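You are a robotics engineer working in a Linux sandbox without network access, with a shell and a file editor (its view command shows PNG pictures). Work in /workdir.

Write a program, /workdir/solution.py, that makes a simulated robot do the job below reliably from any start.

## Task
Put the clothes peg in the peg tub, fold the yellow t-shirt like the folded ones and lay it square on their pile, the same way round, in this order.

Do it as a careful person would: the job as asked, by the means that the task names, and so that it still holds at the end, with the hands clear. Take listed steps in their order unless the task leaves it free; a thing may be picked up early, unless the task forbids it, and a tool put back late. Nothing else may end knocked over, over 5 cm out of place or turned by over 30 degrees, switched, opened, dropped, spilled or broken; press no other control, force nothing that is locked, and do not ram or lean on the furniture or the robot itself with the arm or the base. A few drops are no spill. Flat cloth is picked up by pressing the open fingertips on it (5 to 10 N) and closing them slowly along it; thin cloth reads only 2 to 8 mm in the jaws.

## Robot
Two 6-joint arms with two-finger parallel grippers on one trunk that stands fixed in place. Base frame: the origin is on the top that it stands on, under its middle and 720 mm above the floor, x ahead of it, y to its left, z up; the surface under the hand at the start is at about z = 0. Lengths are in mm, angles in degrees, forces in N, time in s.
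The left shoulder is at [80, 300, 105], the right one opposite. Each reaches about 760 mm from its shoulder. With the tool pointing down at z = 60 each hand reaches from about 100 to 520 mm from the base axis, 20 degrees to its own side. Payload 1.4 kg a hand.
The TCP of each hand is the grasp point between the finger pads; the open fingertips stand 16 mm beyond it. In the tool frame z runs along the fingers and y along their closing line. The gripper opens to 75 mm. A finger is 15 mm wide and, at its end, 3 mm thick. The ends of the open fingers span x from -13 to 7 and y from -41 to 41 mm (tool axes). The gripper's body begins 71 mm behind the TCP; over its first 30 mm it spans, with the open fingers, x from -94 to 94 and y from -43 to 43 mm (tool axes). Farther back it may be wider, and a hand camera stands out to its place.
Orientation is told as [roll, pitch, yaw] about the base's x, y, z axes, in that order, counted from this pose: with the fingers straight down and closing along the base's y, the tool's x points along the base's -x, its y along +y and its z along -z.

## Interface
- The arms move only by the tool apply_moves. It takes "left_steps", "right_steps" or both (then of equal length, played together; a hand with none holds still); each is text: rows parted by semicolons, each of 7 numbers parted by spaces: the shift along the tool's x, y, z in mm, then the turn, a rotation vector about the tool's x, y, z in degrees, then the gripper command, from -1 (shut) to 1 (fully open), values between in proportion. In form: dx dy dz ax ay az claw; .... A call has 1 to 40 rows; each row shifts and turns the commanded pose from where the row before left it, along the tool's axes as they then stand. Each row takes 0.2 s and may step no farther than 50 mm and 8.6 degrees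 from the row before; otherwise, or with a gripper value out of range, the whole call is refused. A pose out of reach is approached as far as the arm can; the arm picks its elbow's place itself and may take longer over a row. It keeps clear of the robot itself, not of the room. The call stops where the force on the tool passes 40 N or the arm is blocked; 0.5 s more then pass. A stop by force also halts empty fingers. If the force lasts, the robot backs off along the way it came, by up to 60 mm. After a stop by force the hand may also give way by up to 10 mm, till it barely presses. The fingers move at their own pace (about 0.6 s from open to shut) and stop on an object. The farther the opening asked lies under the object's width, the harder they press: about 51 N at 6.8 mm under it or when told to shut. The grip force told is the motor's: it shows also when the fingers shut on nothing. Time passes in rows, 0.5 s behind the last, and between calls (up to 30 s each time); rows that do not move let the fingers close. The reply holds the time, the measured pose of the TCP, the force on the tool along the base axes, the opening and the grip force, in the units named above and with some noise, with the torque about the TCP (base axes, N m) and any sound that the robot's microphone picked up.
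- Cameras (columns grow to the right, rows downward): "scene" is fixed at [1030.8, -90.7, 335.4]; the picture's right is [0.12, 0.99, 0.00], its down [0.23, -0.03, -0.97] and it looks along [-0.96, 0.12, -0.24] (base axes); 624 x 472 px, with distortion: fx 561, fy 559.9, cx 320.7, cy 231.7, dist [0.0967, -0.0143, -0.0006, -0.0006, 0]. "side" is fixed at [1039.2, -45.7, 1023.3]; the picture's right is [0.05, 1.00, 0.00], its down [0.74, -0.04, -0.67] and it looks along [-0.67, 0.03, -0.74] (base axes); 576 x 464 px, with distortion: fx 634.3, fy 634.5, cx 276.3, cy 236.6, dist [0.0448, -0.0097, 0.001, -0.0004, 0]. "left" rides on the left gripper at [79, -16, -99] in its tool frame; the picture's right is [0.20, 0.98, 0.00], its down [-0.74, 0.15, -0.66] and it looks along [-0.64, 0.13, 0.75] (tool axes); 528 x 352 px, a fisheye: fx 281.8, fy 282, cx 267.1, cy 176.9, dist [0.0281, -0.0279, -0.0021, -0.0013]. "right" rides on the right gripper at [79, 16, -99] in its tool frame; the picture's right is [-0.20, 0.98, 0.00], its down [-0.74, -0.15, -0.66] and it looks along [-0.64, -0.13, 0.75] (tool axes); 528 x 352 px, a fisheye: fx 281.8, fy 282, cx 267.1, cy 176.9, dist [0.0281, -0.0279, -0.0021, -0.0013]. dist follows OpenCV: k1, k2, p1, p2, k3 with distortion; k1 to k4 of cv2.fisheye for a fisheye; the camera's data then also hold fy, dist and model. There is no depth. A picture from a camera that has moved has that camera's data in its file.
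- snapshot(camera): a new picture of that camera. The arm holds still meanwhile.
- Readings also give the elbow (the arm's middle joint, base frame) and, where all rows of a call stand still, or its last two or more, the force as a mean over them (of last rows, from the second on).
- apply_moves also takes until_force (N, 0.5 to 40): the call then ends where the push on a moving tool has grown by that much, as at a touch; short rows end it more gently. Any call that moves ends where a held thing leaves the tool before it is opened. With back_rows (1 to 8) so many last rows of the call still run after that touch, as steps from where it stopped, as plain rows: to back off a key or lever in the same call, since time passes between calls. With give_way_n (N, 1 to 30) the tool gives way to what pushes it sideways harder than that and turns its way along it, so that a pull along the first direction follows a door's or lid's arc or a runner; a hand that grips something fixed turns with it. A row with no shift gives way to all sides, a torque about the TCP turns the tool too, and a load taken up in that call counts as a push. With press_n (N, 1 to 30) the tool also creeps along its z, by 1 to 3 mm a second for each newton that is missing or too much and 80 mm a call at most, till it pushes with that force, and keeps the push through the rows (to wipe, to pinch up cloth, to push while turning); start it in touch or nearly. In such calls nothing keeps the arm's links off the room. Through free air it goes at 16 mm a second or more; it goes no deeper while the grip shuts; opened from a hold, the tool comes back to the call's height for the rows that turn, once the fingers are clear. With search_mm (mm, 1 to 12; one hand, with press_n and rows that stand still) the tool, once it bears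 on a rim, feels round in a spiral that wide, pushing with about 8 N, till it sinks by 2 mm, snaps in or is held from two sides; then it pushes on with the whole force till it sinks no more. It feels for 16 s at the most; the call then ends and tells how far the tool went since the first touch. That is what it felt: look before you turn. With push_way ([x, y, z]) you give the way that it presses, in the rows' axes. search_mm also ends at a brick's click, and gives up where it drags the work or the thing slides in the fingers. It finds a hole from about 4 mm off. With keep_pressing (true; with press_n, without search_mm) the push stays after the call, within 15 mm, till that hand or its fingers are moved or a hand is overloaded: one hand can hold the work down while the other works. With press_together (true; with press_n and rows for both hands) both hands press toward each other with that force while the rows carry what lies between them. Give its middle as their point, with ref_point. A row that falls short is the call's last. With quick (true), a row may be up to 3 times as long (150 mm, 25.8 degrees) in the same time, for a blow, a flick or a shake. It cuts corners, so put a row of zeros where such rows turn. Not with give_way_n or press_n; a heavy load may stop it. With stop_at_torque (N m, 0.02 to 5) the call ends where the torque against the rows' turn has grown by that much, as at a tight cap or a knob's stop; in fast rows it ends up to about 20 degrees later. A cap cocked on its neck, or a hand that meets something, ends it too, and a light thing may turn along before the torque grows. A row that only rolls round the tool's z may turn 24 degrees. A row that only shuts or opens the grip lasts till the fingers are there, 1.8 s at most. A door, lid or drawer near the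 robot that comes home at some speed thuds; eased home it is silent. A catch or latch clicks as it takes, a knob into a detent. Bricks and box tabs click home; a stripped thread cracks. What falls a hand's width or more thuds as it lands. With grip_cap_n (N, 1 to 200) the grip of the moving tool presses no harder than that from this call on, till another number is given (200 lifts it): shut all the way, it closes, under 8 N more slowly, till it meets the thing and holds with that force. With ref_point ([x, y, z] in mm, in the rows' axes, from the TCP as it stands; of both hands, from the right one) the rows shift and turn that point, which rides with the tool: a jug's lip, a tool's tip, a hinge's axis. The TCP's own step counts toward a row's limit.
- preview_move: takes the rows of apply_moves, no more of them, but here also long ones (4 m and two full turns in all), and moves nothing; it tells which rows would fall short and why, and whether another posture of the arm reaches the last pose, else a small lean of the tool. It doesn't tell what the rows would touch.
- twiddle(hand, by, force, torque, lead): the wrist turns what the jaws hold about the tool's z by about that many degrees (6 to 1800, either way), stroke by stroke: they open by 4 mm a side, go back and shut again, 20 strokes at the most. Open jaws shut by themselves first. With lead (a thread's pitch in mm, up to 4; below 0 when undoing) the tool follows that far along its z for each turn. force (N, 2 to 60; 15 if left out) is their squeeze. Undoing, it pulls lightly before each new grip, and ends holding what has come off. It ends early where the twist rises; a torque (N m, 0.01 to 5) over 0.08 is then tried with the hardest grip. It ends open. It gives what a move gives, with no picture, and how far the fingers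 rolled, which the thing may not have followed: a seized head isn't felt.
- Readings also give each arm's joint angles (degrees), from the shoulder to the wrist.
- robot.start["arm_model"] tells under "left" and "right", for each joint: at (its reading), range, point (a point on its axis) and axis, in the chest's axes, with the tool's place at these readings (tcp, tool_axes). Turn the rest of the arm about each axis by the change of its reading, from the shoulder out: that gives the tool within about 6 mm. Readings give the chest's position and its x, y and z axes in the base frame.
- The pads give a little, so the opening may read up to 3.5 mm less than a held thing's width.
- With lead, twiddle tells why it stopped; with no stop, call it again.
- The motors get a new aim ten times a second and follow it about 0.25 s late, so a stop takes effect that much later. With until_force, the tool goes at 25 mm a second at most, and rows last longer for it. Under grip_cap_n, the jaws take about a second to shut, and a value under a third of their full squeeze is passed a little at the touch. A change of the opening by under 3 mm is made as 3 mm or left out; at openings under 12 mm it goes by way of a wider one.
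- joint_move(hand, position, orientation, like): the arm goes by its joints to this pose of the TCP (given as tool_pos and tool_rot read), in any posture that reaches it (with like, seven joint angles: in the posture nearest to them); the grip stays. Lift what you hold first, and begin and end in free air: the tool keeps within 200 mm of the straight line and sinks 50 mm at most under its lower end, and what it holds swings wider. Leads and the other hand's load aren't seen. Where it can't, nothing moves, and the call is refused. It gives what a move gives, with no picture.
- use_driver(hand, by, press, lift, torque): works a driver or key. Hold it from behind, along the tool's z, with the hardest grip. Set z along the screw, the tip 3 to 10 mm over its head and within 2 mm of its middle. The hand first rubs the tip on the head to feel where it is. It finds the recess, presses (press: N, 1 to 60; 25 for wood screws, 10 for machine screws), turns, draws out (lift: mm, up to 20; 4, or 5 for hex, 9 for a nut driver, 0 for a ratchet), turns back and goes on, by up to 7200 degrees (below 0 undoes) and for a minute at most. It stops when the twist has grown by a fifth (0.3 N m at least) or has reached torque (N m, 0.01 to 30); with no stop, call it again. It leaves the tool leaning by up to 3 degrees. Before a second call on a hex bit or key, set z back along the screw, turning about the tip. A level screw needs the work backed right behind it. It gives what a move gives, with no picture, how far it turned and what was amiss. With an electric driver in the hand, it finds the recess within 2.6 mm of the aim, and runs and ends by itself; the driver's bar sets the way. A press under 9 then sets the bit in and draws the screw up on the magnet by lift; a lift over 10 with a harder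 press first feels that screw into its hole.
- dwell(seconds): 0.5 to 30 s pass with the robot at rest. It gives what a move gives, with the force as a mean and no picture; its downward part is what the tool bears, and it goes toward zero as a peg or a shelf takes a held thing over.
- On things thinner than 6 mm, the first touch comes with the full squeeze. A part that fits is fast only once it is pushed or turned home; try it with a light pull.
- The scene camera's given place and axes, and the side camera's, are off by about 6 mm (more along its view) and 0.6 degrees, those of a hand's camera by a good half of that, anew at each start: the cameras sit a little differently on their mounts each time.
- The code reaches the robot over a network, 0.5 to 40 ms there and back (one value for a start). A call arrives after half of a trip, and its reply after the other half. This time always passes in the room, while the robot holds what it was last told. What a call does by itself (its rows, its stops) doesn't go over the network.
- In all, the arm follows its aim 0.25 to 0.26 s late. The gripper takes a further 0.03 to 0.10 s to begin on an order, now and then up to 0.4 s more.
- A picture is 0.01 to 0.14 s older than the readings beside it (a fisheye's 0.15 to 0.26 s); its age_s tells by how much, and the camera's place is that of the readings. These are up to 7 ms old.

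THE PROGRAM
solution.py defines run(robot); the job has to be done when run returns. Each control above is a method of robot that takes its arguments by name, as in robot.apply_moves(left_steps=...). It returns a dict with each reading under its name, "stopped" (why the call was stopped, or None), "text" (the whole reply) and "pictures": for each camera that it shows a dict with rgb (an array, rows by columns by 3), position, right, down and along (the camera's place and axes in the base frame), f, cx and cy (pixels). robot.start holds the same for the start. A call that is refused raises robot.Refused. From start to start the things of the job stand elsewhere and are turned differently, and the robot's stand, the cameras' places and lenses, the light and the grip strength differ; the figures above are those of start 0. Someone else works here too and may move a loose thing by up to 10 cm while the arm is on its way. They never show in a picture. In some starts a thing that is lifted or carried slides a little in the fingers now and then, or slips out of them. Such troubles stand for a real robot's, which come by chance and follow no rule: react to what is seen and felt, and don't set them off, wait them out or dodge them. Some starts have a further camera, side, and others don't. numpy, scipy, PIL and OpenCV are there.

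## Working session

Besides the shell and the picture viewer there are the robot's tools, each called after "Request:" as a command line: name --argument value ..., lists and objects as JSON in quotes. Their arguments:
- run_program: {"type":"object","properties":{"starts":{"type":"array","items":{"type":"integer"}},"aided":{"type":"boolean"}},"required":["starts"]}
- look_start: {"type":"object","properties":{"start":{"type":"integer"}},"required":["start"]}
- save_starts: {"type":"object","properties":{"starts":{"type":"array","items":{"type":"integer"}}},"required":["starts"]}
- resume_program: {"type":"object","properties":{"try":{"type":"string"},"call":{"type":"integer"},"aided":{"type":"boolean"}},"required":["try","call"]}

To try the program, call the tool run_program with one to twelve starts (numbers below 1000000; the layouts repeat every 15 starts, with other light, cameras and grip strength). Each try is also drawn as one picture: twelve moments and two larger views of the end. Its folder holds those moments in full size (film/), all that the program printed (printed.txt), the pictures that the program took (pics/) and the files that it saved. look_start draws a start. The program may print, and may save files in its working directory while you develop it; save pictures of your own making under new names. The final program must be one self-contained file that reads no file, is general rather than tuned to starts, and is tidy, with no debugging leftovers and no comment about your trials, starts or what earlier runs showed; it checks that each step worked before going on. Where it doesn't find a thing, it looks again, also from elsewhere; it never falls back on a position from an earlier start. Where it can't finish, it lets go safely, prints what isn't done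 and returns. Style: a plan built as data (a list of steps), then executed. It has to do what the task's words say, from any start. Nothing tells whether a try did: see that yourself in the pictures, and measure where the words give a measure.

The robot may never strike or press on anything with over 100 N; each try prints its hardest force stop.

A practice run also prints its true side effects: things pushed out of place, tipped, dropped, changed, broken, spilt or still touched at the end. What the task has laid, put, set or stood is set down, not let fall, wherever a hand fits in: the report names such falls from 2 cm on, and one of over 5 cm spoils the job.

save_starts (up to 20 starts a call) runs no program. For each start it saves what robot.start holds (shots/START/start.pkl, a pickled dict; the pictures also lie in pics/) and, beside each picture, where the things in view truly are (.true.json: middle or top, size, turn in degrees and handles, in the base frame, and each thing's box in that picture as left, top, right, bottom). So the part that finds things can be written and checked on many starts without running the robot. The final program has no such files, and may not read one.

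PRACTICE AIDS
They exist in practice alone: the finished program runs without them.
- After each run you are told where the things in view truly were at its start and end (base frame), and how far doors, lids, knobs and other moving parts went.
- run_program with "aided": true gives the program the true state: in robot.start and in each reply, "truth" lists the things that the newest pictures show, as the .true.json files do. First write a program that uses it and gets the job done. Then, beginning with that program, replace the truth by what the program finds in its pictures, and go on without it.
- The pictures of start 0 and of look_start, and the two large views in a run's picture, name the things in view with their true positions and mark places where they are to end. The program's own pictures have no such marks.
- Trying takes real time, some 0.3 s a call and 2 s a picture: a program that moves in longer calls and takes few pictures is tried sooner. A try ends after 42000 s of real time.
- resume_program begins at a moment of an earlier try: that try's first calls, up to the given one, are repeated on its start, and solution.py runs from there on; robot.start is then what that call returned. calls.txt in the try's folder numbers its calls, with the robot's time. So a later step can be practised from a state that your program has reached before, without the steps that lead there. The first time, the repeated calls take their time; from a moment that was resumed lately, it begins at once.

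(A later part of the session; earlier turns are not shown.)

```bash
cd /workdir/dev; cat src/e_shirt.py src/f_job.py
```

```text
# ---------------------------------------------------------------- seeing the shirt

LENGTH, HALF_WIDTH = 483.0, 174.0
# Where a sleeve is taken hold of: along the shirt from its hem, and out from its middle line.
SLEEVE = np.array([[250, 180], [290, 215], [330, 228], [370, 228]], float)
# The top edge: out from the middle line, and how far it there lies under the collar's tips.
NECK = np.array([[0, 24, 40, 54, 66, 120], [10, 8, 4, 0, 9, 32]])


class Cloth:
    """The shirt's silhouette on the table."""

    def __init__(self, pictures, table, pile, z=3.0):
        shown, self.bare = coloured(pictures, YELLOW, z, beside=pile)
        near = np.abs(table.local(GRID)[..., 1]) < table.size[1] / 2
        found = patches(cv2.morphologyEx(np.uint8(shown & near), cv2.MORPH_OPEN, disc(3)), 8000)
        if not found:
            raise Trouble("the t-shirt isn't to be seen")
        self.mask = found[0]
        prints = patches(cv2.morphologyEx(np.uint8(self.mask & self.bare), cv2.MORPH_CLOSE, disc(6)), 1200)
        self.badge = GRID[prints[0]].mean(0) if prints else None
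        self.face = -1 if prints else 1  # 1 where the back is up
        self.depth = ndimage.gaussian_filter(
            CELL * (ndimage.distance_transform_edt(self.mask) - ndimage.distance_transform_edt(~self.mask)), 1.0)
        cells = max(cv2.findContours(np.uint8(self.mask), cv2.RETR_EXTERNAL, cv2.CHAIN_APPROX_NONE)[0], key=len)[:, 0, ::-1]
        self.rim = cells * CELL + CORNER

    def around(self, xy, radius):
        """The middle of the cloth within a radius."""
        points = GRID[self.mask]
        return points[np.linalg.norm(points - xy, axis=1) < radius].mean(0)

    def outermost(self, toward, slack=12.0):
        """The corner, or the middle of the edge, that lies farthest toward a bearing."""
        reach = self.rim @ unit(toward)
        near = np.linalg.norm(self.rim - self.rim[reach.argmax()], axis=1) < 110
        chosen = self.rim[near & (reach > reach.max() - slack)]
        return chosen[np.abs((chosen - chosen.mean(0)) @ unit(toward + 90)).argmin()]

    def tips(self):
        """The points where the silhouette sticks out."""
        filling = sample(ndimage.gaussian_filter(np.float32(self.mask), 22 / CELL), self.rim)
        return self.rim[(filling == ndimage.minimum_filter1d(filling, 31, mode="wrap")) & (filling < 0.4)]

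    def crossing(self, start, toward, reach=400):
        """Where a line from a point on the cloth leaves it."""
        line = start + np.r_[0:reach:1.0][:, None] * unit(toward)
        return line[np.argmax(np.r_[sample(self.depth, line)[:-1] < 0, True])]

    def rectangle(self, heading):
        """The rectangle that most of the rim follows."""
        rough = Box.round(self.rim).facing(heading)
        fit = optimize.least_squares(lambda p: Box(p[:2], p[2], p[3:]).outside(self.rim),
                                     np.r_[rough.middle, rough.heading, rough.size], loss="soft_l1", f_scale=4).x
        return Box(fit[:2], fit[2], fit[3:])

    def hem(self):
        """A straight edge as long as the hem, with square corners: a frame at its middle, headed into the cloth."""
        found = []
        for first, second in permutations(self.tips(), 2):
            width = norm(second - first)
            hem = Box((first + second) / 2, wrap(bearing(second - first) - 90), np.array([0, width]))
            edge = np.r_[hem.point(0, np.linspace(-0.5, 0.5, 12) * width), hem.point(np.r_[20:90:15], width / 2),
                         hem.point(np.r_[20:90:15], -width / 2)]
            off = np.abs(sample(self.depth, edge)).mean()
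            if 280 < width < 385 and off < 14 and sample(self.depth, hem.point(50, 0)) > 25 and unit(hem.heading)[0] < -0.7:
                found.append((off, hem))
        return min(found, key=lambda item: item[0])[1] if found else None

    def collar(self, frame):
        """Turns a frame at the hem toward the neck; gives it, how far off the collar is, and the neck's misfit."""
        found = [(frame, 0.0, np.inf)]
        for heading in frame.heading + np.r_[-12:12.1:0.25]:
            turned = replace(frame, heading=heading)
            along, across = turned.local(self.rim).T
            near = (along > 300) & (np.abs(across) < 85)
            if near.sum() > 60:
                tops = along[near] + np.interp(np.abs(across[near]), *NECK)
                slope = np.clip(np.polyfit(across[near], tops, 1)[0], -0.08, 0.08)
                found.append((turned, tops.mean(), np.std(tops - slope * across[near])))
        return min(found, key=lambda item: item[2])


# ---------------------------------------------------------------- the job

SIDE = dict(left=1, right=-1)
# Joint readings, alike for both arms.
LOOK = np.array([-15, -12, 93, 74, 31, 78.0])
ASIDE = np.array([-40, -20, 70, 70, 90, 0.0])
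SURVEY = ([-4, 13, 39, 36, 34, -103], [20, 28, 30, 80, 94, -107], [17, 10, 79, 83, 99, -88], [60, -29, 120, 72, 146, -109],
          [52, -36, 84, 59, 124, 110], [-55, -32, 74, 82, 91, 106], [-4, 30, 65, 81, 49, 96], LOOK)
FAST = dict(quick=True, speed=500)
BRISK = dict(quick=True, speed=300)
HEM_X = 55.0  # the hem lies no nearer to the robot
HELD, FIRM = 0.25, 1.75  # mm between the jaws that tell of cloth, and of a whole ridge of it


@dataclass
class Kind:
    """How a loose thing is told in the pictures."""
    name: str
    find: object
    colour: tuple
    level: float


PEG = Kind("clothes peg", find_peg, RED, PEG_HEIGHT / 2)
TUB = Kind("peg tub", find_tub, GREEN, TUB_HEIGHT)


@dataclass
class Nip:
    """A pinch at an edge: one finger stands on the cloth, the other sweeps the edge up to it."""
    edge: np.ndarray
    inward: float
    heading: float  # of the ridge between the jaws, at right angles to `inward`
    depth: float = 26.0
    thick: float = 3.0
    scoop: float = 0.0  # degrees by which the outer finger leans in under the cloth as it sweeps

    @property
    def opening(self):
        return self.depth + 14


class Robot:
    """What the hands can do, and what they have seen."""

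    def __init__(self, robot):
        self.hands = Hands(robot)
        self.pictures = []
        self.table = self.pile = self.tub = self.tub_home = None
        self.bed = None  # where the shirt is to be spread: a frame at its hem
        self.shirt = None  # the same, where it has come to lie

    def go(self, holding=(), **options):
        """Moves the hands named in the options; those in `holding` have to hold cloth after it."""
        ways = {hand: options.pop(hand) for hand in HANDS if hand in options}
        if not self.hands.move(ways, **options):
            raise Trouble(f"a move was cut short ({self.hands.reading['stopped'] or 'out of reach'})")
        if options.get("fine") and not options.get("touching"):
            for hand, listed in ways.items():
                if self.hands.tip(hand)[2] > listed[-1].tip[2] + 12:
                    raise Trouble(f"something is in the way of the {hand} hand")
        for hand in holding:
            if self.hands.opening(hand) < HELD:
                raise Trouble(f"the {hand} hand holds no cloth")

    def go_both(self, pairs, **options):
        self.go(**dict(zip(HANDS, zip(*pairs))), **options)

    @property
    def middle(self):
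        """The y about which the shirt is handled."""
        return self.bed.point(LENGTH / 2, 0)[1]

    def view(self, hand, spot, height, offset=(0.0, 0.0), opening=None):
        joints = self.hands.vantage(hand, spot, height, self.table, offset,
                                    self.hands.aperture[hand] if opening is None else opening)
        self.go(**{hand: [Way(joints=joints, opening=opening)]}, rest=1, **FAST)
        return self.hands.picture(hand)

    def overlook(self, hands=HANDS):
        turned = {hand: LOOK - [SIDE[hand] * self.middle / 6, 0, 0, 0, 0, 0] for hand in hands}
        self.go(**{hand: [Way(joints=turned[hand], opening=OPEN)] for hand in hands}, rest=1, **FAST)
        return [self.hands.picture(hand) for hand in hands]

    def cloth(self, hands=HANDS, z=3.0):
        return Cloth(self.overlook(hands), self.table, self.pile, z)

    def clearance(self, xy):
        """How much room the tub and the pile leave to the fingers."""
        return np.minimum(self.tub.outside(xy), self.pile.outside(xy) + 10)

    def stance(self, hand, nip):
        """The heading, tilt and lean for a nip that the arm reaches with its elbow well bent."""
        arm, side = self.hands.arms[hand], np.sign(wrap(nip.inward - nip.heading))
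        turned, tilt, off = (a.ravel() for a in np.meshgrid(np.r_[-60:61:5.0], np.r_[-20:56:2.5], np.r_[-6:25:3.0]))
        lean = bearing([nip.opening, nip.thick]) + off
        tools = tool_axes(nip.heading + turned, tilt, side * lean)
        cost = np.abs(turned) + turned ** 2 / 40 + 0.4 * np.abs(tilt) + np.maximum(2.5 * off, -4 * off)
        for z in 0, 70:
            joints, margin = arm.inverse(at_height(nip.edge, z) - tools @ TIP, tools)
            cost += 30 * np.maximum(MARGIN + 2 - margin, 0) + 4 * np.maximum(42 - joints[:, 2] - arm.crook, 0)
        best = cost.argmin()
        return nip.heading + turned[best], tilt[best], side * lean[best], cost[best]

    def nip(self, force=7.0, **nips):
        """Takes hold of the cloth's edge with one hand or both; gives each hand's heading and tilt."""
        if any(self.clearance(nip.edge) < 35 for nip in nips.values()):
            raise Trouble("the cloth lies too close to the tub or the pile")
        stances = {hand: self.stance(hand, nip)[:3] for hand, nip in nips.items()}

        def ways(*stages):
            listed = {}
            for hand, nip in nips.items():
                (heading, tilt, lean), side = stances[hand], np.sign(wrap(nip.inward - nip.heading))
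                listed[hand] = []
                for z, opening, more in stages:
                    tool = tool_axes(heading, tilt, lean + side * nip.scoop * bool(opening))
                    opening = opening or nip.opening
                    xy = nip.edge + unit(heading + side * 90) * (nip.depth - opening / 2 - 2)
                    listed[hand].append(Way(at_height(xy, z + dip(tool, opening)), tool, opening, **more))
            return listed

        sweep = int(np.ceil(max(nip.opening for nip in nips.values()) / 17))
        self.go(**ways((120, None, {}), (75, None, {})), **FAST)
        self.go(**ways((38, None, {})))
        for z in -1, -4, -7:
            self.go(**ways((15, None, {})), fine=True)
            self.go(**ways((z + 2, None, dict(press=force - 1, rows=2)), (z, 12, dict(press=force, rows=sweep)),
                           (z - 1, 4, dict(press=force))), fine=True, touching=True)
            nips = {hand: replace(nip, edge=nip.edge + 12 * unit(nip.inward))
                    for hand, nip in nips.items() if self.hands.opening(hand) < (FIRM if z > -7 else HELD)}
            if not nips:
                return {hand: stance[:2] for hand, stance in stances.items()}
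            self.go(**{hand: [self.hands.shifted(hand, [0, 0, 6], opening=30, rows=2), listed[0]]
                       for hand, listed in ways((35, None, {})).items()}, speed=150)
        raise Trouble(f"the {min(nips)} hand caught no cloth")

    def let_go(self, hands=HANDS, away=(0.0, 0.0), opening=32.0, up=90.0):
        self.go(**{hand: [Way(opening=opening), self.hands.shifted(hand, at_height(np.multiply(away, [1, SIDE[hand]]), up))]
                   for hand in hands}, **BRISK)

    def recover(self, trouble):
        """Sets down over the table whatever the hands still hold, and lets go."""
        print(f"Trying again: {trouble}.")
        hands, ways = self.hands, {}
        for hand in HANDS:
            tip = hands.tip(hand)
            if HELD < hands.opening(hand) < 30 and tip[2] > 45:
                xy = np.array([np.clip(tip[0], 240, 360), np.clip(tip[1], self.middle - 200, self.middle + 200)])
                ways[hand] = [hands.aloft(hand, xy, z, 0) for z in (max(tip[2], 120), 45)]
        if ways:
            hands.move(ways, **BRISK)
        for hand in HANDS:
            up = max(0, 130 - hands.tip(hand)[2])
            hands.move({hand: [Way(opening=max(45, hands.opening(hand))), hands.shifted(hand, [0, 0, up])]}, grip_cap_n=200)


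def look_round(job):
    """Checks the arms against their cameras and finds the table."""
    hands, pictures = job.hands, []
    job.go(**{hand: [hands.shifted(hand, [0, 0, 130])] for hand in HANDS})
    for joints in SURVEY:
        job.go(left=[Way(joints=joints)], right=[Way(joints=joints)], rest=2, **FAST)
        pictures += [hands.picture(hand) for hand in HANDS]
    calibrate(hands.arms, pictures)
    job.table = find_table(pictures)
    job.pictures = pictures


def look_at_pile(job, rough):
    """The top of the pile, if a closer look shows a rectangle there."""
    spot = at_height(rough.middle, rough.top)
    pictures = [job.view("left", spot, 380, offset) for offset in ((90, -150), (0, 0))]
    calibrate(job.hands.arms, job.pictures + pictures)
    for pile, fill in find_piles(pictures, job.table, level_of(pictures, rough)):
        if fill > 0.8 and norm(pile.middle - rough.middle) < 130:
            return pile
    return None


def find_bed(pile):
    """Where to spread the shirt, turned no more than it takes for the fingers at its sleeve to clear the pile."""
    beds = [Box(np.array([HEM_X - 0.4 * heading, 0.6 * heading]), heading, np.zeros(2)) for heading in np.r_[0:-25:-2.0]]
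    return next((bed for bed in beds if pile.outside(bed.point(*SLEEVE.T)).min() > 38), beds[-1])


def find_the_pile(job):
    for rough, _ in find_piles(job.pictures, job.table, 40.0):
        job.pile = look_at_pile(job, rough)
        if job.pile:
            job.bed = find_bed(job.pile)
            job.go(left=[Way(joints=LOOK)], **FAST)
            return
    raise Trouble("the pile of folded t-shirts isn't to be seen")


def spot(job, kind, rough):
    """Looks at a thing from above, first where it is thought to be, then over the rest of the table."""
    spots = [] if rough is None else [(rough.middle, 280)]
    for xy, height in spots + [((300, y), 450) for y in (-200, -400, 0)]:
        found = kind.find([job.view("right", at_height(xy, 0), height)], job.table)
        if found and norm(found.middle - xy) > 45:
            found = kind.find([job.view("right", at_height(found.middle, 0), 280)], job.table)
        if found:
            return found
    raise Trouble(f"the {kind.name} isn't to be seen")


def hover(job, kind, thing, ways):
    """Brings the right hand over a thing, and follows it if it has been moved meanwhile; gives its place."""
    for _ in range(4):
        job.go(right=ways(thing), rest=1, **FAST)
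        if lies_in(job.hands.picture("right"), job.table, thing, kind.colour, kind.level):
            return thing
        thing = spot(job, kind, thing)
    raise Trouble(f"the {kind.name} isn't where it was seen")


def handy(job, hand, xy, heading, period):
    """The heading, of those that are as good, that suits the wrist best."""
    azimuth = job.hands.arms[hand].azimuth(xy)
    return azimuth + wrap(heading - azimuth, period)


def in_tub(peg, tub):
    return peg is not None and tub.outside(peg.middle) < -15


def put_peg_in_tub(job):
    hands = job.hands

    def over(box, period, z, opening=None):
        tool = tool_axes(handy(job, "right", box.middle, box.heading, period))
        tool = hands.arms["right"].within_reach(at_height(box.middle, 60), tool)[1]
        return Way(at_height(box.middle, z + dip(tool, 45)), tool, opening)

    job.go(right=[Way(opening=OPEN)], grip_cap_n=200)
    tub = spot(job, TUB, find_tub(job.pictures, job.table))
    peg = spot(job, PEG, find_peg(job.pictures, job.table))
    if not in_tub(peg, tub):
        peg = hover(job, PEG, peg, lambda peg: [over(peg, 180, z, 60) for z in (130, 65)])
        job.go(right=[over(peg, 180, 35)])
        job.go(right=[over(peg, 180, 3)], fine=True, speed=120)
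        job.go(right=[Way(opening=0)], grip_cap_n=15, touching=True)
        job.go(right=[hands.shifted("right", [0, 0, 110])])
        tub = hover(job, TUB, spot(job, TUB, tub), lambda tub: [over(tub, 90, 120)])
        if hands.opening("right") < 4:
            raise Trouble("the clothes peg isn't in the hand")
        job.go(right=[over(tub, 90, 75)])
        job.go(right=[over(tub, 90, 8)], fine=True, speed=120)
        job.go(right=[Way(opening=42), over(tub, 90, 110), Way(opening=OPEN)], grip_cap_n=200)
    check_peg(job, tub)


def check_peg(job, tub):
    job.tub = spot(job, TUB, tub)
    if not in_tub(find_peg([job.hands.picture("right")], job.table), job.tub):
        raise Trouble("the clothes peg isn't in the tub")


def carry_tub(job, goal):
    """Carries the tub by a wall, and sets it down on a goal."""
    hands, hand, tub = job.hands, "right", job.tub
    goal, arm = goal.facing(tub.heading), hands.arms[hand]

    def grip(box, wall, flip, z, **more):
        return way(box.middle + (tub.size.mean() / 2 - 2) * unit(box.heading + wall), z, box.heading + wall + flip, **more)

    def ease(choice):
        ways = [grip(box, *choice, 45) for box in (tub, goal)]
        joints, margin = arm.inverse(np.array([w.tip - w.tool @ TIP for w in ways]), np.array([w.tool for w in ways]))
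        return min(margin.min(), 25) - np.abs(joints[:, 5]).max() / 20

    choice = max(((wall, flip) for wall in (0, 90, 180, 270) for flip in (90, -90)), key=ease)
    tub = hover(job, TUB, tub, lambda found: [grip(found.facing(tub.heading), *choice, 125, opening=36)]).facing(tub.heading)
    job.go(**{hand: [grip(tub, *choice, 75)]})
    job.go(**{hand: [grip(tub, *choice, 28)]}, fine=True, speed=120)
    job.go(**{hand: [Way(opening=0)]}, grip_cap_n=25, touching=True)
    if hands.opening(hand) < HELD:
        raise Trouble("the peg tub isn't in the hand")
    job.go(**{hand: [grip(tub, *choice, 42), grip(goal, *choice, 42)]}, speed=150)
    job.go(**{hand: [grip(goal, *choice, 27)]}, speed=80, fine=True, touching=True)
    job.go(**{hand: [Way(opening=30), grip(goal, *choice, 130), Way(opening=OPEN)]}, grip_cap_n=200)
    check_peg(job, goal)
    if norm(job.tub.middle - goal.middle) > 20 or abs(wrap(job.tub.heading - goal.heading, 90)) > 15:
        raise Trouble("the peg tub doesn't stand where it should")


def make_room(job):
    """Sets the tub aside, in the table's front right corner."""
    corner = replace(job.table, middle=job.table.corners(-62)[1])
    job.tub_home = job.tub_home or job.tub
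    if norm(job.tub.middle - corner.middle) > 25:
        carry_tub(job, corner)


def put_tub_back(job):
    job.tub = spot(job, TUB, job.tub)
    if norm(job.tub.middle - job.tub_home.middle) > 15 or abs(wrap(job.tub.heading - job.tub_home.heading, 90)) > 10:
        carry_tub(job, job.tub_home)
```

```bash
cd /workdir/dev; cat src/g_spread.py src/h_fold.py src/i_pile.py
```

```text
# ---------------------------------------------------------------- spreading the shirt

HELD_AT = 25.0  # from the hem to where a nip at its corner holds
CREASE, HEM_CREASE = 100.0, 114.0  # from the middle line to where the sleeves and the hem's corners are folded in


def front(job, y=0.0):
    """The x of the table's front edge."""
    return np.interp(y, *job.table.corners()[1:3].T[::-1])


def table_end(job, frame, across=0.0):
    """How far along a frame the table reaches."""
    x, y = frame.point(0, across)
    return (front(job, y) - x) / unit(frame.heading)[0]


def pile_edge(job):
    """The y at which the pile begins."""
    return job.pile.corners()[:, 1].min()


def other(hand):
    return HANDS[1 - HANDS.index(hand)]


def cramped(job, xy):
    """By how much the tub, the pile and the table's edge leave too little room for a nip at some points."""
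    return np.maximum(45 - job.clearance(xy), 0) + np.maximum(xy[:, 0] + 25 - front(job, xy[:, 1]), 0)


def corner_nip(job, hand, cloth, corner, depth=38.0):
    corner = cloth.rim[(np.linalg.norm(cloth.rim - corner, axis=1) + 10 * cramped(job, cloth.rim)).argmin()]
    inward = bearing(cloth.around(corner, 55) - corner)
    return Nip(corner, inward, handy(job, hand, corner, inward + 90, 180), depth)


def take_up(job, **nips):
    """Nips the shirt and lifts it a little."""
    hands, stances = job.hands, job.nip(**nips)
    job.go(**{hand: [hands.aloft(hand, hands.tip(hand), 120, stances[hand][0])] for hand in nips}, holding=nips, **BRISK)


def fetch_corner(job, hand, cloth, corner):
    """One hand draws a corner to where the other one reaches it."""
    hands, goal = job.hands, np.array([min(390, front(job) - 70), job.middle / 2 - SIDE[hand] * 60])
    take_up(job, **{hand: corner_nip(job, hand, cloth, corner)})
    path = (goal + [-30, SIDE[hand] * 110], 170), (goal, 20)
    job.go(**{hand: [hands.aloft(hand, xy, z, hands.heading(hand)) for xy, z in path]}, holding=[hand], **BRISK)
    job.let_go([hand], away=(0, -20), opening=45)
    cloth = job.cloth()
    tips = cloth.tips()
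    return cloth, tips[np.linalg.norm(tips - goal, axis=1).argmin()]


def take_far_end(job, holder):
    """One hand draws the shirt out into a band; the other one takes the band's end."""
    hands, side, taker = job.hands, SIDE[holder], other(holder)
    x, first = min(310, front(job) - 140), min(job.middle / 4 - side * 130, pile_edge(job) - 110)
    last = min(290, pile_edge(job)) if side > 0 else first - 390
    path = (first + side * 70, 380), (first, 590), (first + side * 80, 520), (last, 600 - 0.9 * abs(last - first))
    job.go(**{holder: [hands.aloft(holder, (x, y), z, -side * 30) for y, z in path]}, holding=[holder], **BRISK)
    pictures = []
    for y in first + side * np.array([50, 220]):
        pictures.append(job.view(taker, np.array([x, y, 0]), 380, (0, -side * 50)))
        if patches(coloured(pictures, YELLOW, 3.0, job.pile)[0], 15000):
            break
    band = Cloth(pictures, job.table, job.pile)
    take_up(job, **{taker: corner_nip(job, taker, band, band.outermost(-side * 115), 30)})


def level_pair(job, frame, along, z, span, turned=0.0):
    """Waypoints for both hands abreast; a hand that passes its arm's column keeps clear of it."""
    pair = []
    for hand, side in SIDE.items():
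        ahead, beside = frame.local(job.hands.arms[hand].base) - [along, 0]
        out = min(span / 2, side * beside - np.sqrt(132 ** 2 - ahead ** 2)) if abs(ahead) < 132 else span / 2
        pair.append(job.hands.aloft(hand, frame.point(along, side * out), z, frame.heading - side * turned))
    return pair


def stretch(job, frame, along, z, turned, step, give):
    """Draws the hands apart till the cloth holds them back; gives the span at which it is just taut."""
    hands = job.hands
    span = min(norm(hands.tip("left") - hands.tip("right")), 440)
    job.go_both([level_pair(job, frame, 330, 320, span - 20, turned), level_pair(job, frame, along, z, span - 10, turned)],
                holding=HANDS, **BRISK)
    for span in np.r_[span + step:640:step]:
        job.go_both([level_pair(job, frame, along, z, span, turned)], holding=HANDS, touching=True, speed=150)
        got = norm(hands.tip("left") - hands.tip("right"))
        if span - got > give:
            break
    return got - give / 3


def brink(job, frame):
    """How far along a frame the shirt hangs clear of the table."""
    return min(500, table_end(job, frame) + 20)


def draw_on(job, frame, span, length, end, far, turns, dragged):
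    """Hangs the shirt beyond the table's front edge and draws it on, till the hands are at `end` along the frame.

    Its lower end, `length` under the hands, is dragged some way and comes to lie at `far`."""
    start = brink(job, frame)
    out = start + 0.6 * span / 2 * abs(unit(frame.heading)[1])
    alongs = np.linspace(start - 100, end, 7)
    path = [(start, length + 55), (out, out + length - far - dragged),
            *zip(alongs, np.maximum(alongs + length - far - (dragged - 25) * np.linspace(0.8, 0, 7), 14)), (end, 14)]
    job.go_both([level_pair(job, frame, along, z, span, np.interp(along, [end + 85, start], turns[::-1])) for along, z in path],
                holding=HANDS, quick=True, speed=220)


def ends_frame(job):
    """The line on which a shirt that is held by two ends clears the pile."""
    return Box(np.array([HEM_X, min(25, pile_edge(job) - 305)]), 0.0, np.zeros(2))


def span_of_ends(job):
    return stretch(job, ends_frame(job), 295, 420, 0, 30, 26)


def lay_by_ends(job, span, holder):
    """Lays down the shirt that hangs by two ends; if these lie too close together, `holder` takes another one first."""
    frame, base = ends_frame(job), job.hands.arms["left"].base
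    if span < 460:
        job.go(**{holder: [Way(opening=OPEN), Way(), Way(joints=ASIDE)]}, **FAST)
        take_far_end(job, other(holder))
        span = span_of_ends(job)
    beside_base = min(abs(base[1] - span / 2 - side * frame.middle[1]) for side in (1, -1))
    end = max(base[0] - HEM_X + np.sqrt(max(185 ** 2 - beside_base ** 2, 0)), 15)
    draw_on(job, frame, span, 370, end, table_end(job, frame) - 50, (0, 0), 25)
    job.let_go(away=(-5, 5), opening=36)
    return "ends"


def lay_from_heap(job, cloth, holder):
    """One hand takes the corner farthest to the right, and the other one the end that then trails."""
    corner = cloth.outermost(-90, 1)
    if job.hands.arms[holder].radius(corner) > 540:
        cloth, corner = fetch_corner(job, other(holder), cloth, corner)
    job.go(**{other(holder): [Way(joints=ASIDE)]}, **FAST)
    take_up(job, **{holder: corner_nip(job, holder, cloth, corner)})
    take_far_end(job, holder)
    return lay_by_ends(job, span_of_ends(job), holder)


def lay_by_corners(job, cloth, corners):
    """Takes the shirt by two corners; their span tells whether they are the hem's."""
    corners = sorted(corners, key=lambda xy: -xy[1])
    take_up(job, **{hand: corner_nip(job, hand, cloth, corner, 34) for hand, corner in zip(HANDS, corners)})
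    span = span_of_ends(job)
    return lay_by_hem(job, HELD_AT) if 285 < span < 365 else lay_by_ends(job, span, "left")


def take_hem(job, cloth, hem):
    """Takes the hem's corners; where the table is too short, the sides above them, so that the hem turns up."""
    held_at = min(LENGTH + 8 - table_end(job, job.bed, 54), 90)
    if held_at < HELD_AT + 10:
        held_at = HELD_AT
        nips = {hand: corner_nip(job, hand, cloth, hem.point(0, -side * hem.size[1] / 2), 34) for hand, side in SIDE.items()}
    else:
        nips = {hand: Nip(cloth.crossing(hem.point(held_at, 0), hem.heading - side * 90), hem.heading + side * 90,
                          wrap(hem.heading + 180)) for hand, side in SIDE.items()}
    take_up(job, **nips)
    return held_at


def lay_by_hem(job, held_at):
    """Lays down the shirt that hangs by its hem, with the collar away from the robot, and folds the corners in."""
    hands, length = job.hands, LENGTH + 10 - held_at
    span = stretch(job, job.bed, brink(job, job.bed), length + 50, 95, 15, 15)
    draw_on(job, job.bed, span, length, 15, 15 + length, (95, 150), 110)
    job.shirt = replace(job.bed, middle=(hands.tip("left") + hands.tip("right"))[:2] / 2 - held_at * unit(job.bed.heading))
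    for hand in HANDS:
        turn_in_corner(job, hand, held_at, span / 2)
    return "hem"


def turn_in_corner(job, hand, along, out):
    """A hand takes the corner that it holds over the crease, slantwise, so as not to pull at the sleeve."""
    frame, radius, side = job.shirt, out - HEM_CREASE, SIDE[hand]

    def at(angle, z, beyond=0.0, **more):
        share = angle / 180
        xy = frame.point(along + 18 * share, side * (HEM_CREASE + radius * unit(angle)[0] - beyond))
        tool = swung(swung(tool_axes(-side * (150 + 25 * share)), -side * 90, 25 * share), 180, 15 * share)
        return Way(at_height(xy, z), turn_z(frame.heading) @ tool, **more)

    job.go(**{hand: [at(45, 12 + 0.55 * radius), at(90, 12 + 0.85 * radius), at(135, 16 + 0.55 * radius), at(180, 22)]},
           holding=[hand], speed=150)
    job.go(**{hand: [at(180, 20, opening=24), at(180, 24, 8), at(180, 85, 5), way((240, side * 190), 190, -side * 120)]}, **BRISK)


def follow(job, cloth):
    """Brings the shirt's frame up to date by its neck; tells whether that shows where it should."""
    frame, collar, misfit = cloth.collar(job.shirt)
    found = misfit < 5 and abs(collar - LENGTH) < 28 and abs(frame.heading - job.bed.heading) < 5
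    if found:
        job.shirt = replace(frame, middle=frame.point(collar - LENGTH, 0))
    return found


def lies_spread(job, cloth):
    """Whether the shirt lies with its back up, at its full length and width, and with both shoulders out."""
    if cloth.face < 0 or not follow(job, cloth):
        return False
    frame = job.shirt
    return all(side * frame.local(cloth.crossing(frame.point(LENGTH - down, 0), frame.heading + side * 90))[1] > 135
               for down in (70, 140, 210) for side in (1, -1))


def loose_corner(cloth, keeper):
    """Of the corners that a lay by two ends has left lying beyond them, the one farthest from the keeper's end."""
    ends = np.array([cloth.outermost(toward, 1) for toward in (-100, 100)])
    tips = [tip for tip in cloth.tips() if tip[0] > ends[:, 0].mean() + 55 and np.linalg.norm(ends - tip, axis=1).min() > 90]
    return max(tips, key=lambda tip: tip @ unit(-SIDE[keeper] * 70), default=None)


def next_lay(job, cloth, laid, keeper):
    if laid == "hem" and cloth.face > 0:
        return lay_by_corners(job, cloth, [cloth.outermost(toward, 1) for toward in (70, -70)])
    if laid == "ends":
        hem, corner = cloth.hem(), loose_corner(cloth, keeper)
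        if hem:
            return lay_by_hem(job, take_hem(job, cloth, hem))
        if corner is not None:
            return lay_by_corners(job, cloth, [corner, cloth.outermost(SIDE[keeper] * 100, 1)])
    return lay_from_heap(job, cloth, "left" if laid == "hem" else "right")


def spread_shirt(job):
    """A lay by two ends frees the hem; a lay by the hem spreads the rest."""
    laid = None
    for attempt in range(12):
        cloth = job.cloth()
        if laid == "hem" and lies_spread(job, cloth):
            return
        try:
            laid = next_lay(job, cloth, laid, "left" if attempt % 3 == 0 else "right")
        except Trouble as trouble:
            laid = None
            job.recover(trouble)
    raise Trouble("the t-shirt couldn't be spread out")


# ---------------------------------------------------------------- folding

HALF = 240.0  # from the hem to the crease across the shirt


def look_at_shirt(job, z):
    cloth = job.cloth(z=z)
    follow(job, cloth)
    return cloth, job.shirt


def fold_inward(job, hand, nip, shift):
    """Takes an edge over the crease and a little way along the shirt, and wipes it off the fingers."""
    frame, side = job.shirt, SIDE[hand]
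    heading, tilt = job.nip(**{hand: nip})[hand]
    along, out = frame.local(job.hands.tip(hand))
    radius, mirrored = max(side * out - CREASE, 12), 2 * frame.heading - heading

    def at(angle, z, arch=0.0, beyond=0.0, **more):
        share = angle / 180
        xy = frame.point(along + shift * (1 - unit(angle)[0]) / 2, side * (CREASE + radius * unit(angle)[0]))
        tool = tool_axes(heading + (mirrored - heading) * share, tilt, side * 22 * share)
        z += arch * radius + 9 * share + dip(tool, 8)
        return Way(at_height(xy + beyond * unit(mirrored - side * 90), z), tool, **more)

    job.go(**{hand: [at(45, 8, 0.55), at(90, 8, 0.8), at(135, 8, 0.55), at(180, 12)]}, holding=[hand], quick=True, speed=160)
    job.go(**{hand: [at(180, 7), at(180, 7, 0, 4, opening=14), at(180, 9, 0, 40), at(180, 70, 0, 56)]}, fine=True, speed=150)


def fold_sleeves(job):
    for hand, side in SIDE.items():
        cloth, frame = look_at_shirt(job, 3)
        along, out = (frame.local(cloth.rim) * [1, side]).T
        widest = out[along > 270].max()
        short = np.maximum(widest - max(0.37 * (widest - HALF_WIDTH), 6) - out, 0)
        edge = cloth.rim[(np.abs(along - 315) + 8 * short + 20 * cramped(job, cloth.rim)).argmin()]
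        inward = frame.heading - side * np.clip(-side * wrap(bearing(cloth.around(edge, 60) - edge) - frame.heading), 60, 125)
        fold_inward(job, hand, Nip(edge, inward, inward + side * 90), min(8, LENGTH - 140 - frame.local(edge)[0]))


def tuck_in(job):
    """Folds in whatever still sticks out beyond the creases; gives the silhouette."""
    for tucks in range(4):
        cloth, frame = look_at_shirt(job, 10)
        across = frame.local(cloth.rim)[:, 1]
        if np.abs(across).max() < CREASE + 24:
            return cloth
        if tucks < 3:
            worst = (np.abs(across) - cramped(job, cloth.rim)).argmax()
            hand = "left" if across[worst] > 0 else "right"
            fold_inward(job, hand, Nip(cloth.rim[worst], frame.heading - SIDE[hand] * 90, frame.heading, 22, 5), 0)
    raise Trouble("the t-shirt's sides aren't folded in")


def fold_in_half(job):
    """Both hands draw the shirt out by its shoulders, and take them over to the hem."""
    hands, cloth, frame = job.hands, tuck_in(job), job.shirt
    foot = frame.local(cloth.crossing(frame.point(HALF, 0), frame.heading + 180))[0]
    lower = HALF + max(foot, 0) / 6

    def shoulder(side):
        along = min(LENGTH - 30, table_end(job, frame, side * CREASE) - 25)
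        edge = cloth.crossing(frame.point(along, 0), frame.heading + side * 90)
        return Nip(edge, frame.heading - side * 122, frame.heading - side * 32, 36, 9)

    job.nip(**{hand: shoulder(side) for hand, side in SIDE.items()})
    tips = np.array([frame.local(hands.tip(hand)) for hand in HANDS])
    held_at, half = tips[:, 0].mean(), max(np.ptp(tips[:, 1]) / 2 + 6, 72)
    within_reach = [along for along in np.r_[held_at:700:2.0]
                    if all(hands.arms[hand].radius(frame.point(along, side * half)) < 610 for hand, side in SIDE.items())]
    drawn = min(275 - frame.point(lower / 2, 0)[0], max(within_reach, default=held_at) - held_at)
    crease, radius = lower + drawn, held_at - lower

    def pair(angle, z, lean, roll, tilt=0.0, wider=0.0, beyond=0.0):
        left = 1 - angle / 180
        along = crease + radius * unit(angle)[0] + 6 * (1 - left) - beyond
        return tuple(way(frame.point(along + (tip[0] - held_at) * unit(angle)[0], tips[:, 1].mean() * left + side * (half + wider)),
                         z, frame.heading, tilt, -side * lean, side * roll) for tip, side in zip(tips, (1, -1)))

    arc = [pair(angle, 18 + share * radius, *turned) for angle, share, *turned in (
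        (50, 0.62, 42, 62, 25), (95, 0.85, 42, 95, 15), (130, 0.62, 40, 122, 5), (160, 0.26, 38, 143))]
    job.go_both([pair(0, 30, 15, 32, 18, beyond=drawn - 15), pair(8, 40, 22, 34, 32)], holding=HANDS, speed=150)
    job.go_both([*arc, pair(180, 24, 36, 152)], holding=HANDS, quick=True, speed=170)
    job.go_both([(Way(opening=22),) * 2, pair(180, 32, 34, 150, 0, 22), pair(180, 75, 30, 140, 0, 40),
                 pair(180, 150, 15, 110, 10, 60, -40)], quick=True, speed=200)
    job.pack = replace(frame, middle=frame.point(crease - HALF / 2, 0))
    job.short = max(foot, 0)


# ---------------------------------------------------------------- on to the pile

PACK_HEIGHT = 18.0
TRAIL = 190.0  # a dragged pack swings into line within about this distance


def find_pack(job):
    """The folded shirt's silhouette and its rectangle, as seen from right above."""
    job.go(right=[Way(joints=ASIDE)], **FAST)
    picture = job.view("left", at_height(job.pack.middle, 0), 430, opening=0)
    cloth = Cloth([picture], job.table, job.pile, PACK_HEIGHT)
    return cloth, cloth.rectangle(job.pack.heading)


def course(job, pack, along, bend):
    """The way of the hand that draws the pack by a point of its left edge, and the pack's places as it trails."""
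    grip, share = np.array([along, pack.size[1] / 2 - 25]), np.linspace(0, 1, 25)[:, None]
    start, end = pack.point(*grip), job.pile.point(*grip)
    path, places = start + (end - start) * share + 4 * share * (1 - share) * [bend, 0], [pack]
    for step, point in zip(np.diff(path, axis=0), path[1:]):
        swing = unit(bearing(step) - places[-1].heading - bearing(grip))[1] * norm(step) / TRAIL
        place = replace(pack, heading=places[-1].heading + np.degrees(swing))
        places.append(replace(place, middle=point - grip @ place.axes))
    return path, places


def lay_on_pile(job, high=55, speed=130):
    """The left hand draws the folded shirt up on to the pile, in the way that makes it arrive square."""
    job.pile = look_at_pile(job, job.pile) or job.pile
    hands, pile, hand = job.hands, job.pile, "left"
    cloth, pack = find_pack(job)

    def cost(along, bend):
        places = course(job, pack, along, bend)[1]
        gap = min(place.outside(hands.arms[hand].base) for place in places)
        return abs(places[-1].heading - pile.heading) + max(55 - gap, 0) / 2 + (along / 25) ** 2 + (bend / 50) ** 2

    along, bend = min(((along, bend) for along in np.r_[max(job.short - 105, -60):61:4.0] for bend in np.r_[-60:101:10.0]),
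                      key=lambda pair: cost(*pair))
    edge = cloth.crossing(pack.point(along, 0), pack.heading + 90)
    job.nip(8.0, **{hand: Nip(edge, pack.heading - 90, pack.heading, 52, 14, 22)})
    path, places = course(job, pack, along, bend)
    off = pack.local(hands.tip(hand)) - pack.local(path[0]) + [-4, 15]
    top, wipe = pile.top + 7, np.clip(-job.table.outside(path[-1]) - 45, 10, 45)

    def at(index, z, beyond=0.0, **more):
        place = places[index] if index + 1 < len(path) else pile
        return way(path[index] + (off + [0, beyond]) @ place.axes, z, place.heading, 0, -20, **more)

    def height(index):
        return np.interp(norm(path[-1] - path[index]), [0, 110, 190, 270, 400], [top + 24, top + 0.72 * high, top + high, top + high - 10, 45])

    job.go(**{hand: [at(index, height(index)) for index in range(3, 25, 3)]}, holding=[hand], speed=speed)
    job.go(**{hand: [at(24, top + 18)]}, fine=True, speed=150)
    before_release(job)
    job.go(**{hand: [at(24, top + 18, 5, opening=22), at(24, top + 19, wipe), at(24, top + 90, wipe)]}, fine=True, speed=150)
```

```bash
cd /workdir/dev; cat x1.py; cat mk.py; cat dbg.py; cat sum.sh; cat pk.py; ls /workdir /workdir/runs | tail -40
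```

```text
SNAP=('fold_in_half','lay_on_pile')
LAY=np.array([(222,584),(256,515),(237,533),(198,532),(244,624),(213,570),(315,529),(285,341),(264,559),(301,643),(177,630),(290,500),(208,552),(345,590),(323,239)])
def layout(): return int(np.linalg.norm(LAY-np.array(next(t for n,t in THINGS.items() if n.startswith('folded'))['centre'][:2]),axis=1).argmin())
_nl=next_lay; NL=[0]; MAXL=4
def next_lay(job,c,laid,k):
    h=c.hem(); NL[0]+=1; say('fit',laid,'face',c.face,'hem',h and (I(h.middle),round(h.heading),round(h.size[1])))
    if NL[0]>MAXL: raise SystemError('enough')
    if laid=='ends': save_state(job,'ends')
    return _nl(job,c,laid,k)
_rec=Robot.recover
def recover(job,t): say('RECOVER',t); _rec(job,t)
Robot.recover=recover
_fo=follow
def follow(job,c):
    f,l,m=c.collar(job.shirt); ok=_fo(job,c); o=job.shirt.local(c.rim); say(f'neck {f.heading-job.bed.heading:.1f}deg {l:.0f} sd{m:.1f}',int(ok),'w',I([o[:,1].min(),o[:,1].max()]),'foot',round(o[:,0].min())); return ok
_fp=find_pack
def find_pack(job):
    if job.bed.heading>-3: job.view('right',at_height(job.pack.middle,20),120,(40,-270),opening=0)
    c,p=_fp(job); o=p.outside(c.rim); say('pack',I(p.middle),round(p.heading),I(p.size),'out',I([o.min(),o.max()]),'badge',c.badge is not None and I(p.local(c.badge)),'top',THINGS['yellow t-shirt']['top_z']); job.seen=p; return c,p
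def before_release(job): job.hands.picture('left')
def look(job):
    spot=at_height(job.pile.middle,job.pile.top)
    job.view('left',spot,380,opening=0); job.view('left',spot,150,(150,-200),opening=0)
    job.overlook(); snap(job.hands)
    t=THINGS['yellow t-shirt']; say('#end',{k:v for k,v in t.items() if k not in('box','name')})
    for n,s in sorted(THINGS.items()):
        if n.startswith('folded'): say('#',n,{k:v for k,v in s.items() if k not in('box','name')})
    say('corners',I(job.pile.local(np.array(t['corners']))),'top',t['top_z'])
_st=stretch
def stretch(job,*a):
    s=_st(job,*a); say('span',round(s)); return s
_lp=lay_on_pile
def lay_on_pile(job):
    v=[55,140][layout()%2]; say('variant',v); _lp(job,v)
# usage: mk.py exp.py[,more.py] "step1 step2 ..." [run_dir_name step_name]
import sys,glob,base64,zlib
src=''.join(open(f).read() for f in sorted(glob.glob('/workdir/dev/src/*.py')))
src+=open('/workdir/dev/dbg.py').read()+open('/workdir/dev/harness.py').read()
for f in sys.argv[1].split(','): src+=open('/workdir/dev/'+f).read()
if len(sys.argv)>3:
    f=sorted(glob.glob(f'/workdir/runs/{sys.argv[3]}/state_*_{sys.argv[4]}.pkl'))[-1]
    src+=f"\nRESUME={base64.b64encode(zlib.compress(open(f,'rb').read())).decode()!r}\n"
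    print('resume',sys.argv[3],'call',int(f.split('state_')[1].split('_')[0]))
src+=f"\ndef run(robot): play(robot,[{','.join(sys.argv[2].split())}])\n"
open('/workdir/solution.py','w').write(src)
compile(src,'s','exec')


import time, pickle, sys
LOG=open('log.txt','w'); T0=time.time(); THINGS={}; NCALL=[0]; REC=[]; CL=[]
def say(*a): print(*a,file=LOG,flush=True)
def I(v): return str(np.round(np.array(v,float)).astype(int).tolist()).replace(' ','')
def note(r):
    for t in r.get('truth') or []:
        n=t['name']
        if n.startswith('folded'): n+=str(int(t['centre'][2]//21))
        THINGS[n]=t
class Spy:
    def __init__(s,robot,start=None): s.r=robot; s.start=start or robot.start; s.Refused=robot.Refused; note(robot.start)
    def __getattr__(s,n):
        def f(**k):
            r=getattr(s.r,n)(**k); NCALL[0]+=1; note(r); return r
        return f
_move=Hands.move
def move(self,ways,*a,**k):
    t=self.reading['clock']; ok=_move(self,ways,*a,**k); L=self.reading; s=THINGS.get('yellow t-shirt'); f=sys._getframe(1)
    while f.f_code.co_name in('go','go_both'): f=f.f_back
    def one(h):
        p,R=self.pose(h); y=R[:,1]; w=[w for w in ways[h] if w.tip is not None]
        return f"|{h[0]} {I(self.tip(h))}"+(f"e{I(self.tip(h)-w[-1].tip)}" if w else '')+f" h{self.heading(h):.0f} t{np.degrees(np.arccos(-R[2,2])):.0f} lv{np.degrees(np.arcsin(y[2])):.0f} F{I(L[h+'_ft_force'])} op{L[h+'_opening']}"
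    say(f"[{NCALL[0]} {time.time()-T0:.0f}s {L['clock']:.0f}+{L['clock']-t:.1f}] {f.f_code.co_name}",*[x[:170] for x in L['text'].split('\n') if not x.startswith(('stops so far','left_','right_','left joints','right joints','chest','clock'))],*[one(h) for h in ways],*(['T',I(np.array(s['own_corners']+[s['neck']]))] if s and f.f_code.co_name in('overlook','view','stretch') else []))
    if f.f_code.co_name.startswith(SNAP) and ok: snap(self)
    return ok
SNAP=()
Hands.move=move
_pic=Hands.picture
def picture(self,hand):
    p=_pic(self,hand); p.call=NCALL[0]; p.truth=dict(THINGS); REC.append(p); return p
Hands.picture=picture
def dump(job):
    pickle.dump(dict(pics=[p.__dict__ for p in REC],errors={h:job.hands.arms[h].errors for h in HANDS},boxes={k:v.__dict__ for k,v in job.__dict__.items() if isinstance(v,Box)}),open('rec.pkl','wb'))
def snap(hands):
    try: hands.robot.snapshot(camera='side')
    except Exception as e: hands.robot.snapshot(camera='scene')
# sum.sh run starts... : short story of each try
r=$1; shift
for s in "$@"; do echo "-- $s"; python3 - /workdir/runs/${r}_start$s/log.txt <<'P'
import sys,re
out=[];last=None
for l in open(sys.argv[1]):
    l=l.rstrip()
    m=re.match(r'\[(\d+) (\d+)s (\d+)\+\S+ (\w+)',l)
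    if m:
        n=m[4]; t=m[2],m[3]
        if n=='take_up' or (n in('fold_inward','fold_in_half','carry_over') and last=='nip'): out.append(n[:6]+':'+'/'.join(re.findall(r'op([\d.]+)',l)))
        elif n in('draw_on','lay_shoulders_first','fetch_corner') and n!=last: out.append(n[:9])
        if 'reach' in l or 'stopped' in l: out.append('!'+l.split('] ',1)[1][:110])
        last=n
    elif l.startswith('fit'): out.append('\n  '+re.sub(r'\s+',' ',l).replace("'",''))
    elif l.startswith('=='): out.append(l[3:] if not re.search('look_round|pile$|peg|make_room',l) else '')
    elif l.strip() and l[0]!="#": out.append(l[:160] if not l.startswith(' ') else '')
print(' '.join(o for o in out if o),t)
P
done
# pk.py run starts... : per start the low view and top view of the pack, and the top and low view on the pile
exec(open('/workdir/dev/off.py').read())
run=sys.argv[1]; rows=[]; S=float(os.environ.get('S',0.66))
for s in sys.argv[2:]:
    P=load(f'{run}_start{s}'); L=open(f'/workdir/runs/{run}_start{s}/log.txt').read().split('\n'); calls=[]; step=None
    for l in L:
        if l.startswith('=='): step=l[3:]
        m=re.match(r'\[(\d+) .*?\] view \|(\w).*op([\d.]+)',l)
        if m and float(m[3])<20 and step in('lay_on_pile','look'): calls.append(int(m[1])+1)
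    ims=[cv2.resize(p.rgb[...,::-1],None,fx=S,fy=S,interpolation=cv2.INTER_AREA).copy() for p in P if p.call in calls][-4:]
    while len(ims)<4: ims.append(ims[0]*0)
    cv2.putText(ims[0],s,(5,18),0,.6,(255,255,255),2); rows.append(np.hstack(ims))
cv2.imwrite('/workdir/view/a.png',np.vstack(rows))
043_start119
044_start15
045_start120
045_start121
045_start122
045_start123
045_start124
045_start125
045_start126
045_start128
045_start129
045_start130
045_start132
045_start133
046_start0
047_start0
048_start135
048_start136
048_start137
048_start138
048_start139
048_start140
048_start141
048_start142
048_start144
048_start145
048_start147
048_start149
049_start150
049_start151
049_start152
049_start153
049_start154
049_start155
049_start157
049_start159
049_start160
049_start162
049_start163
049_start164
```

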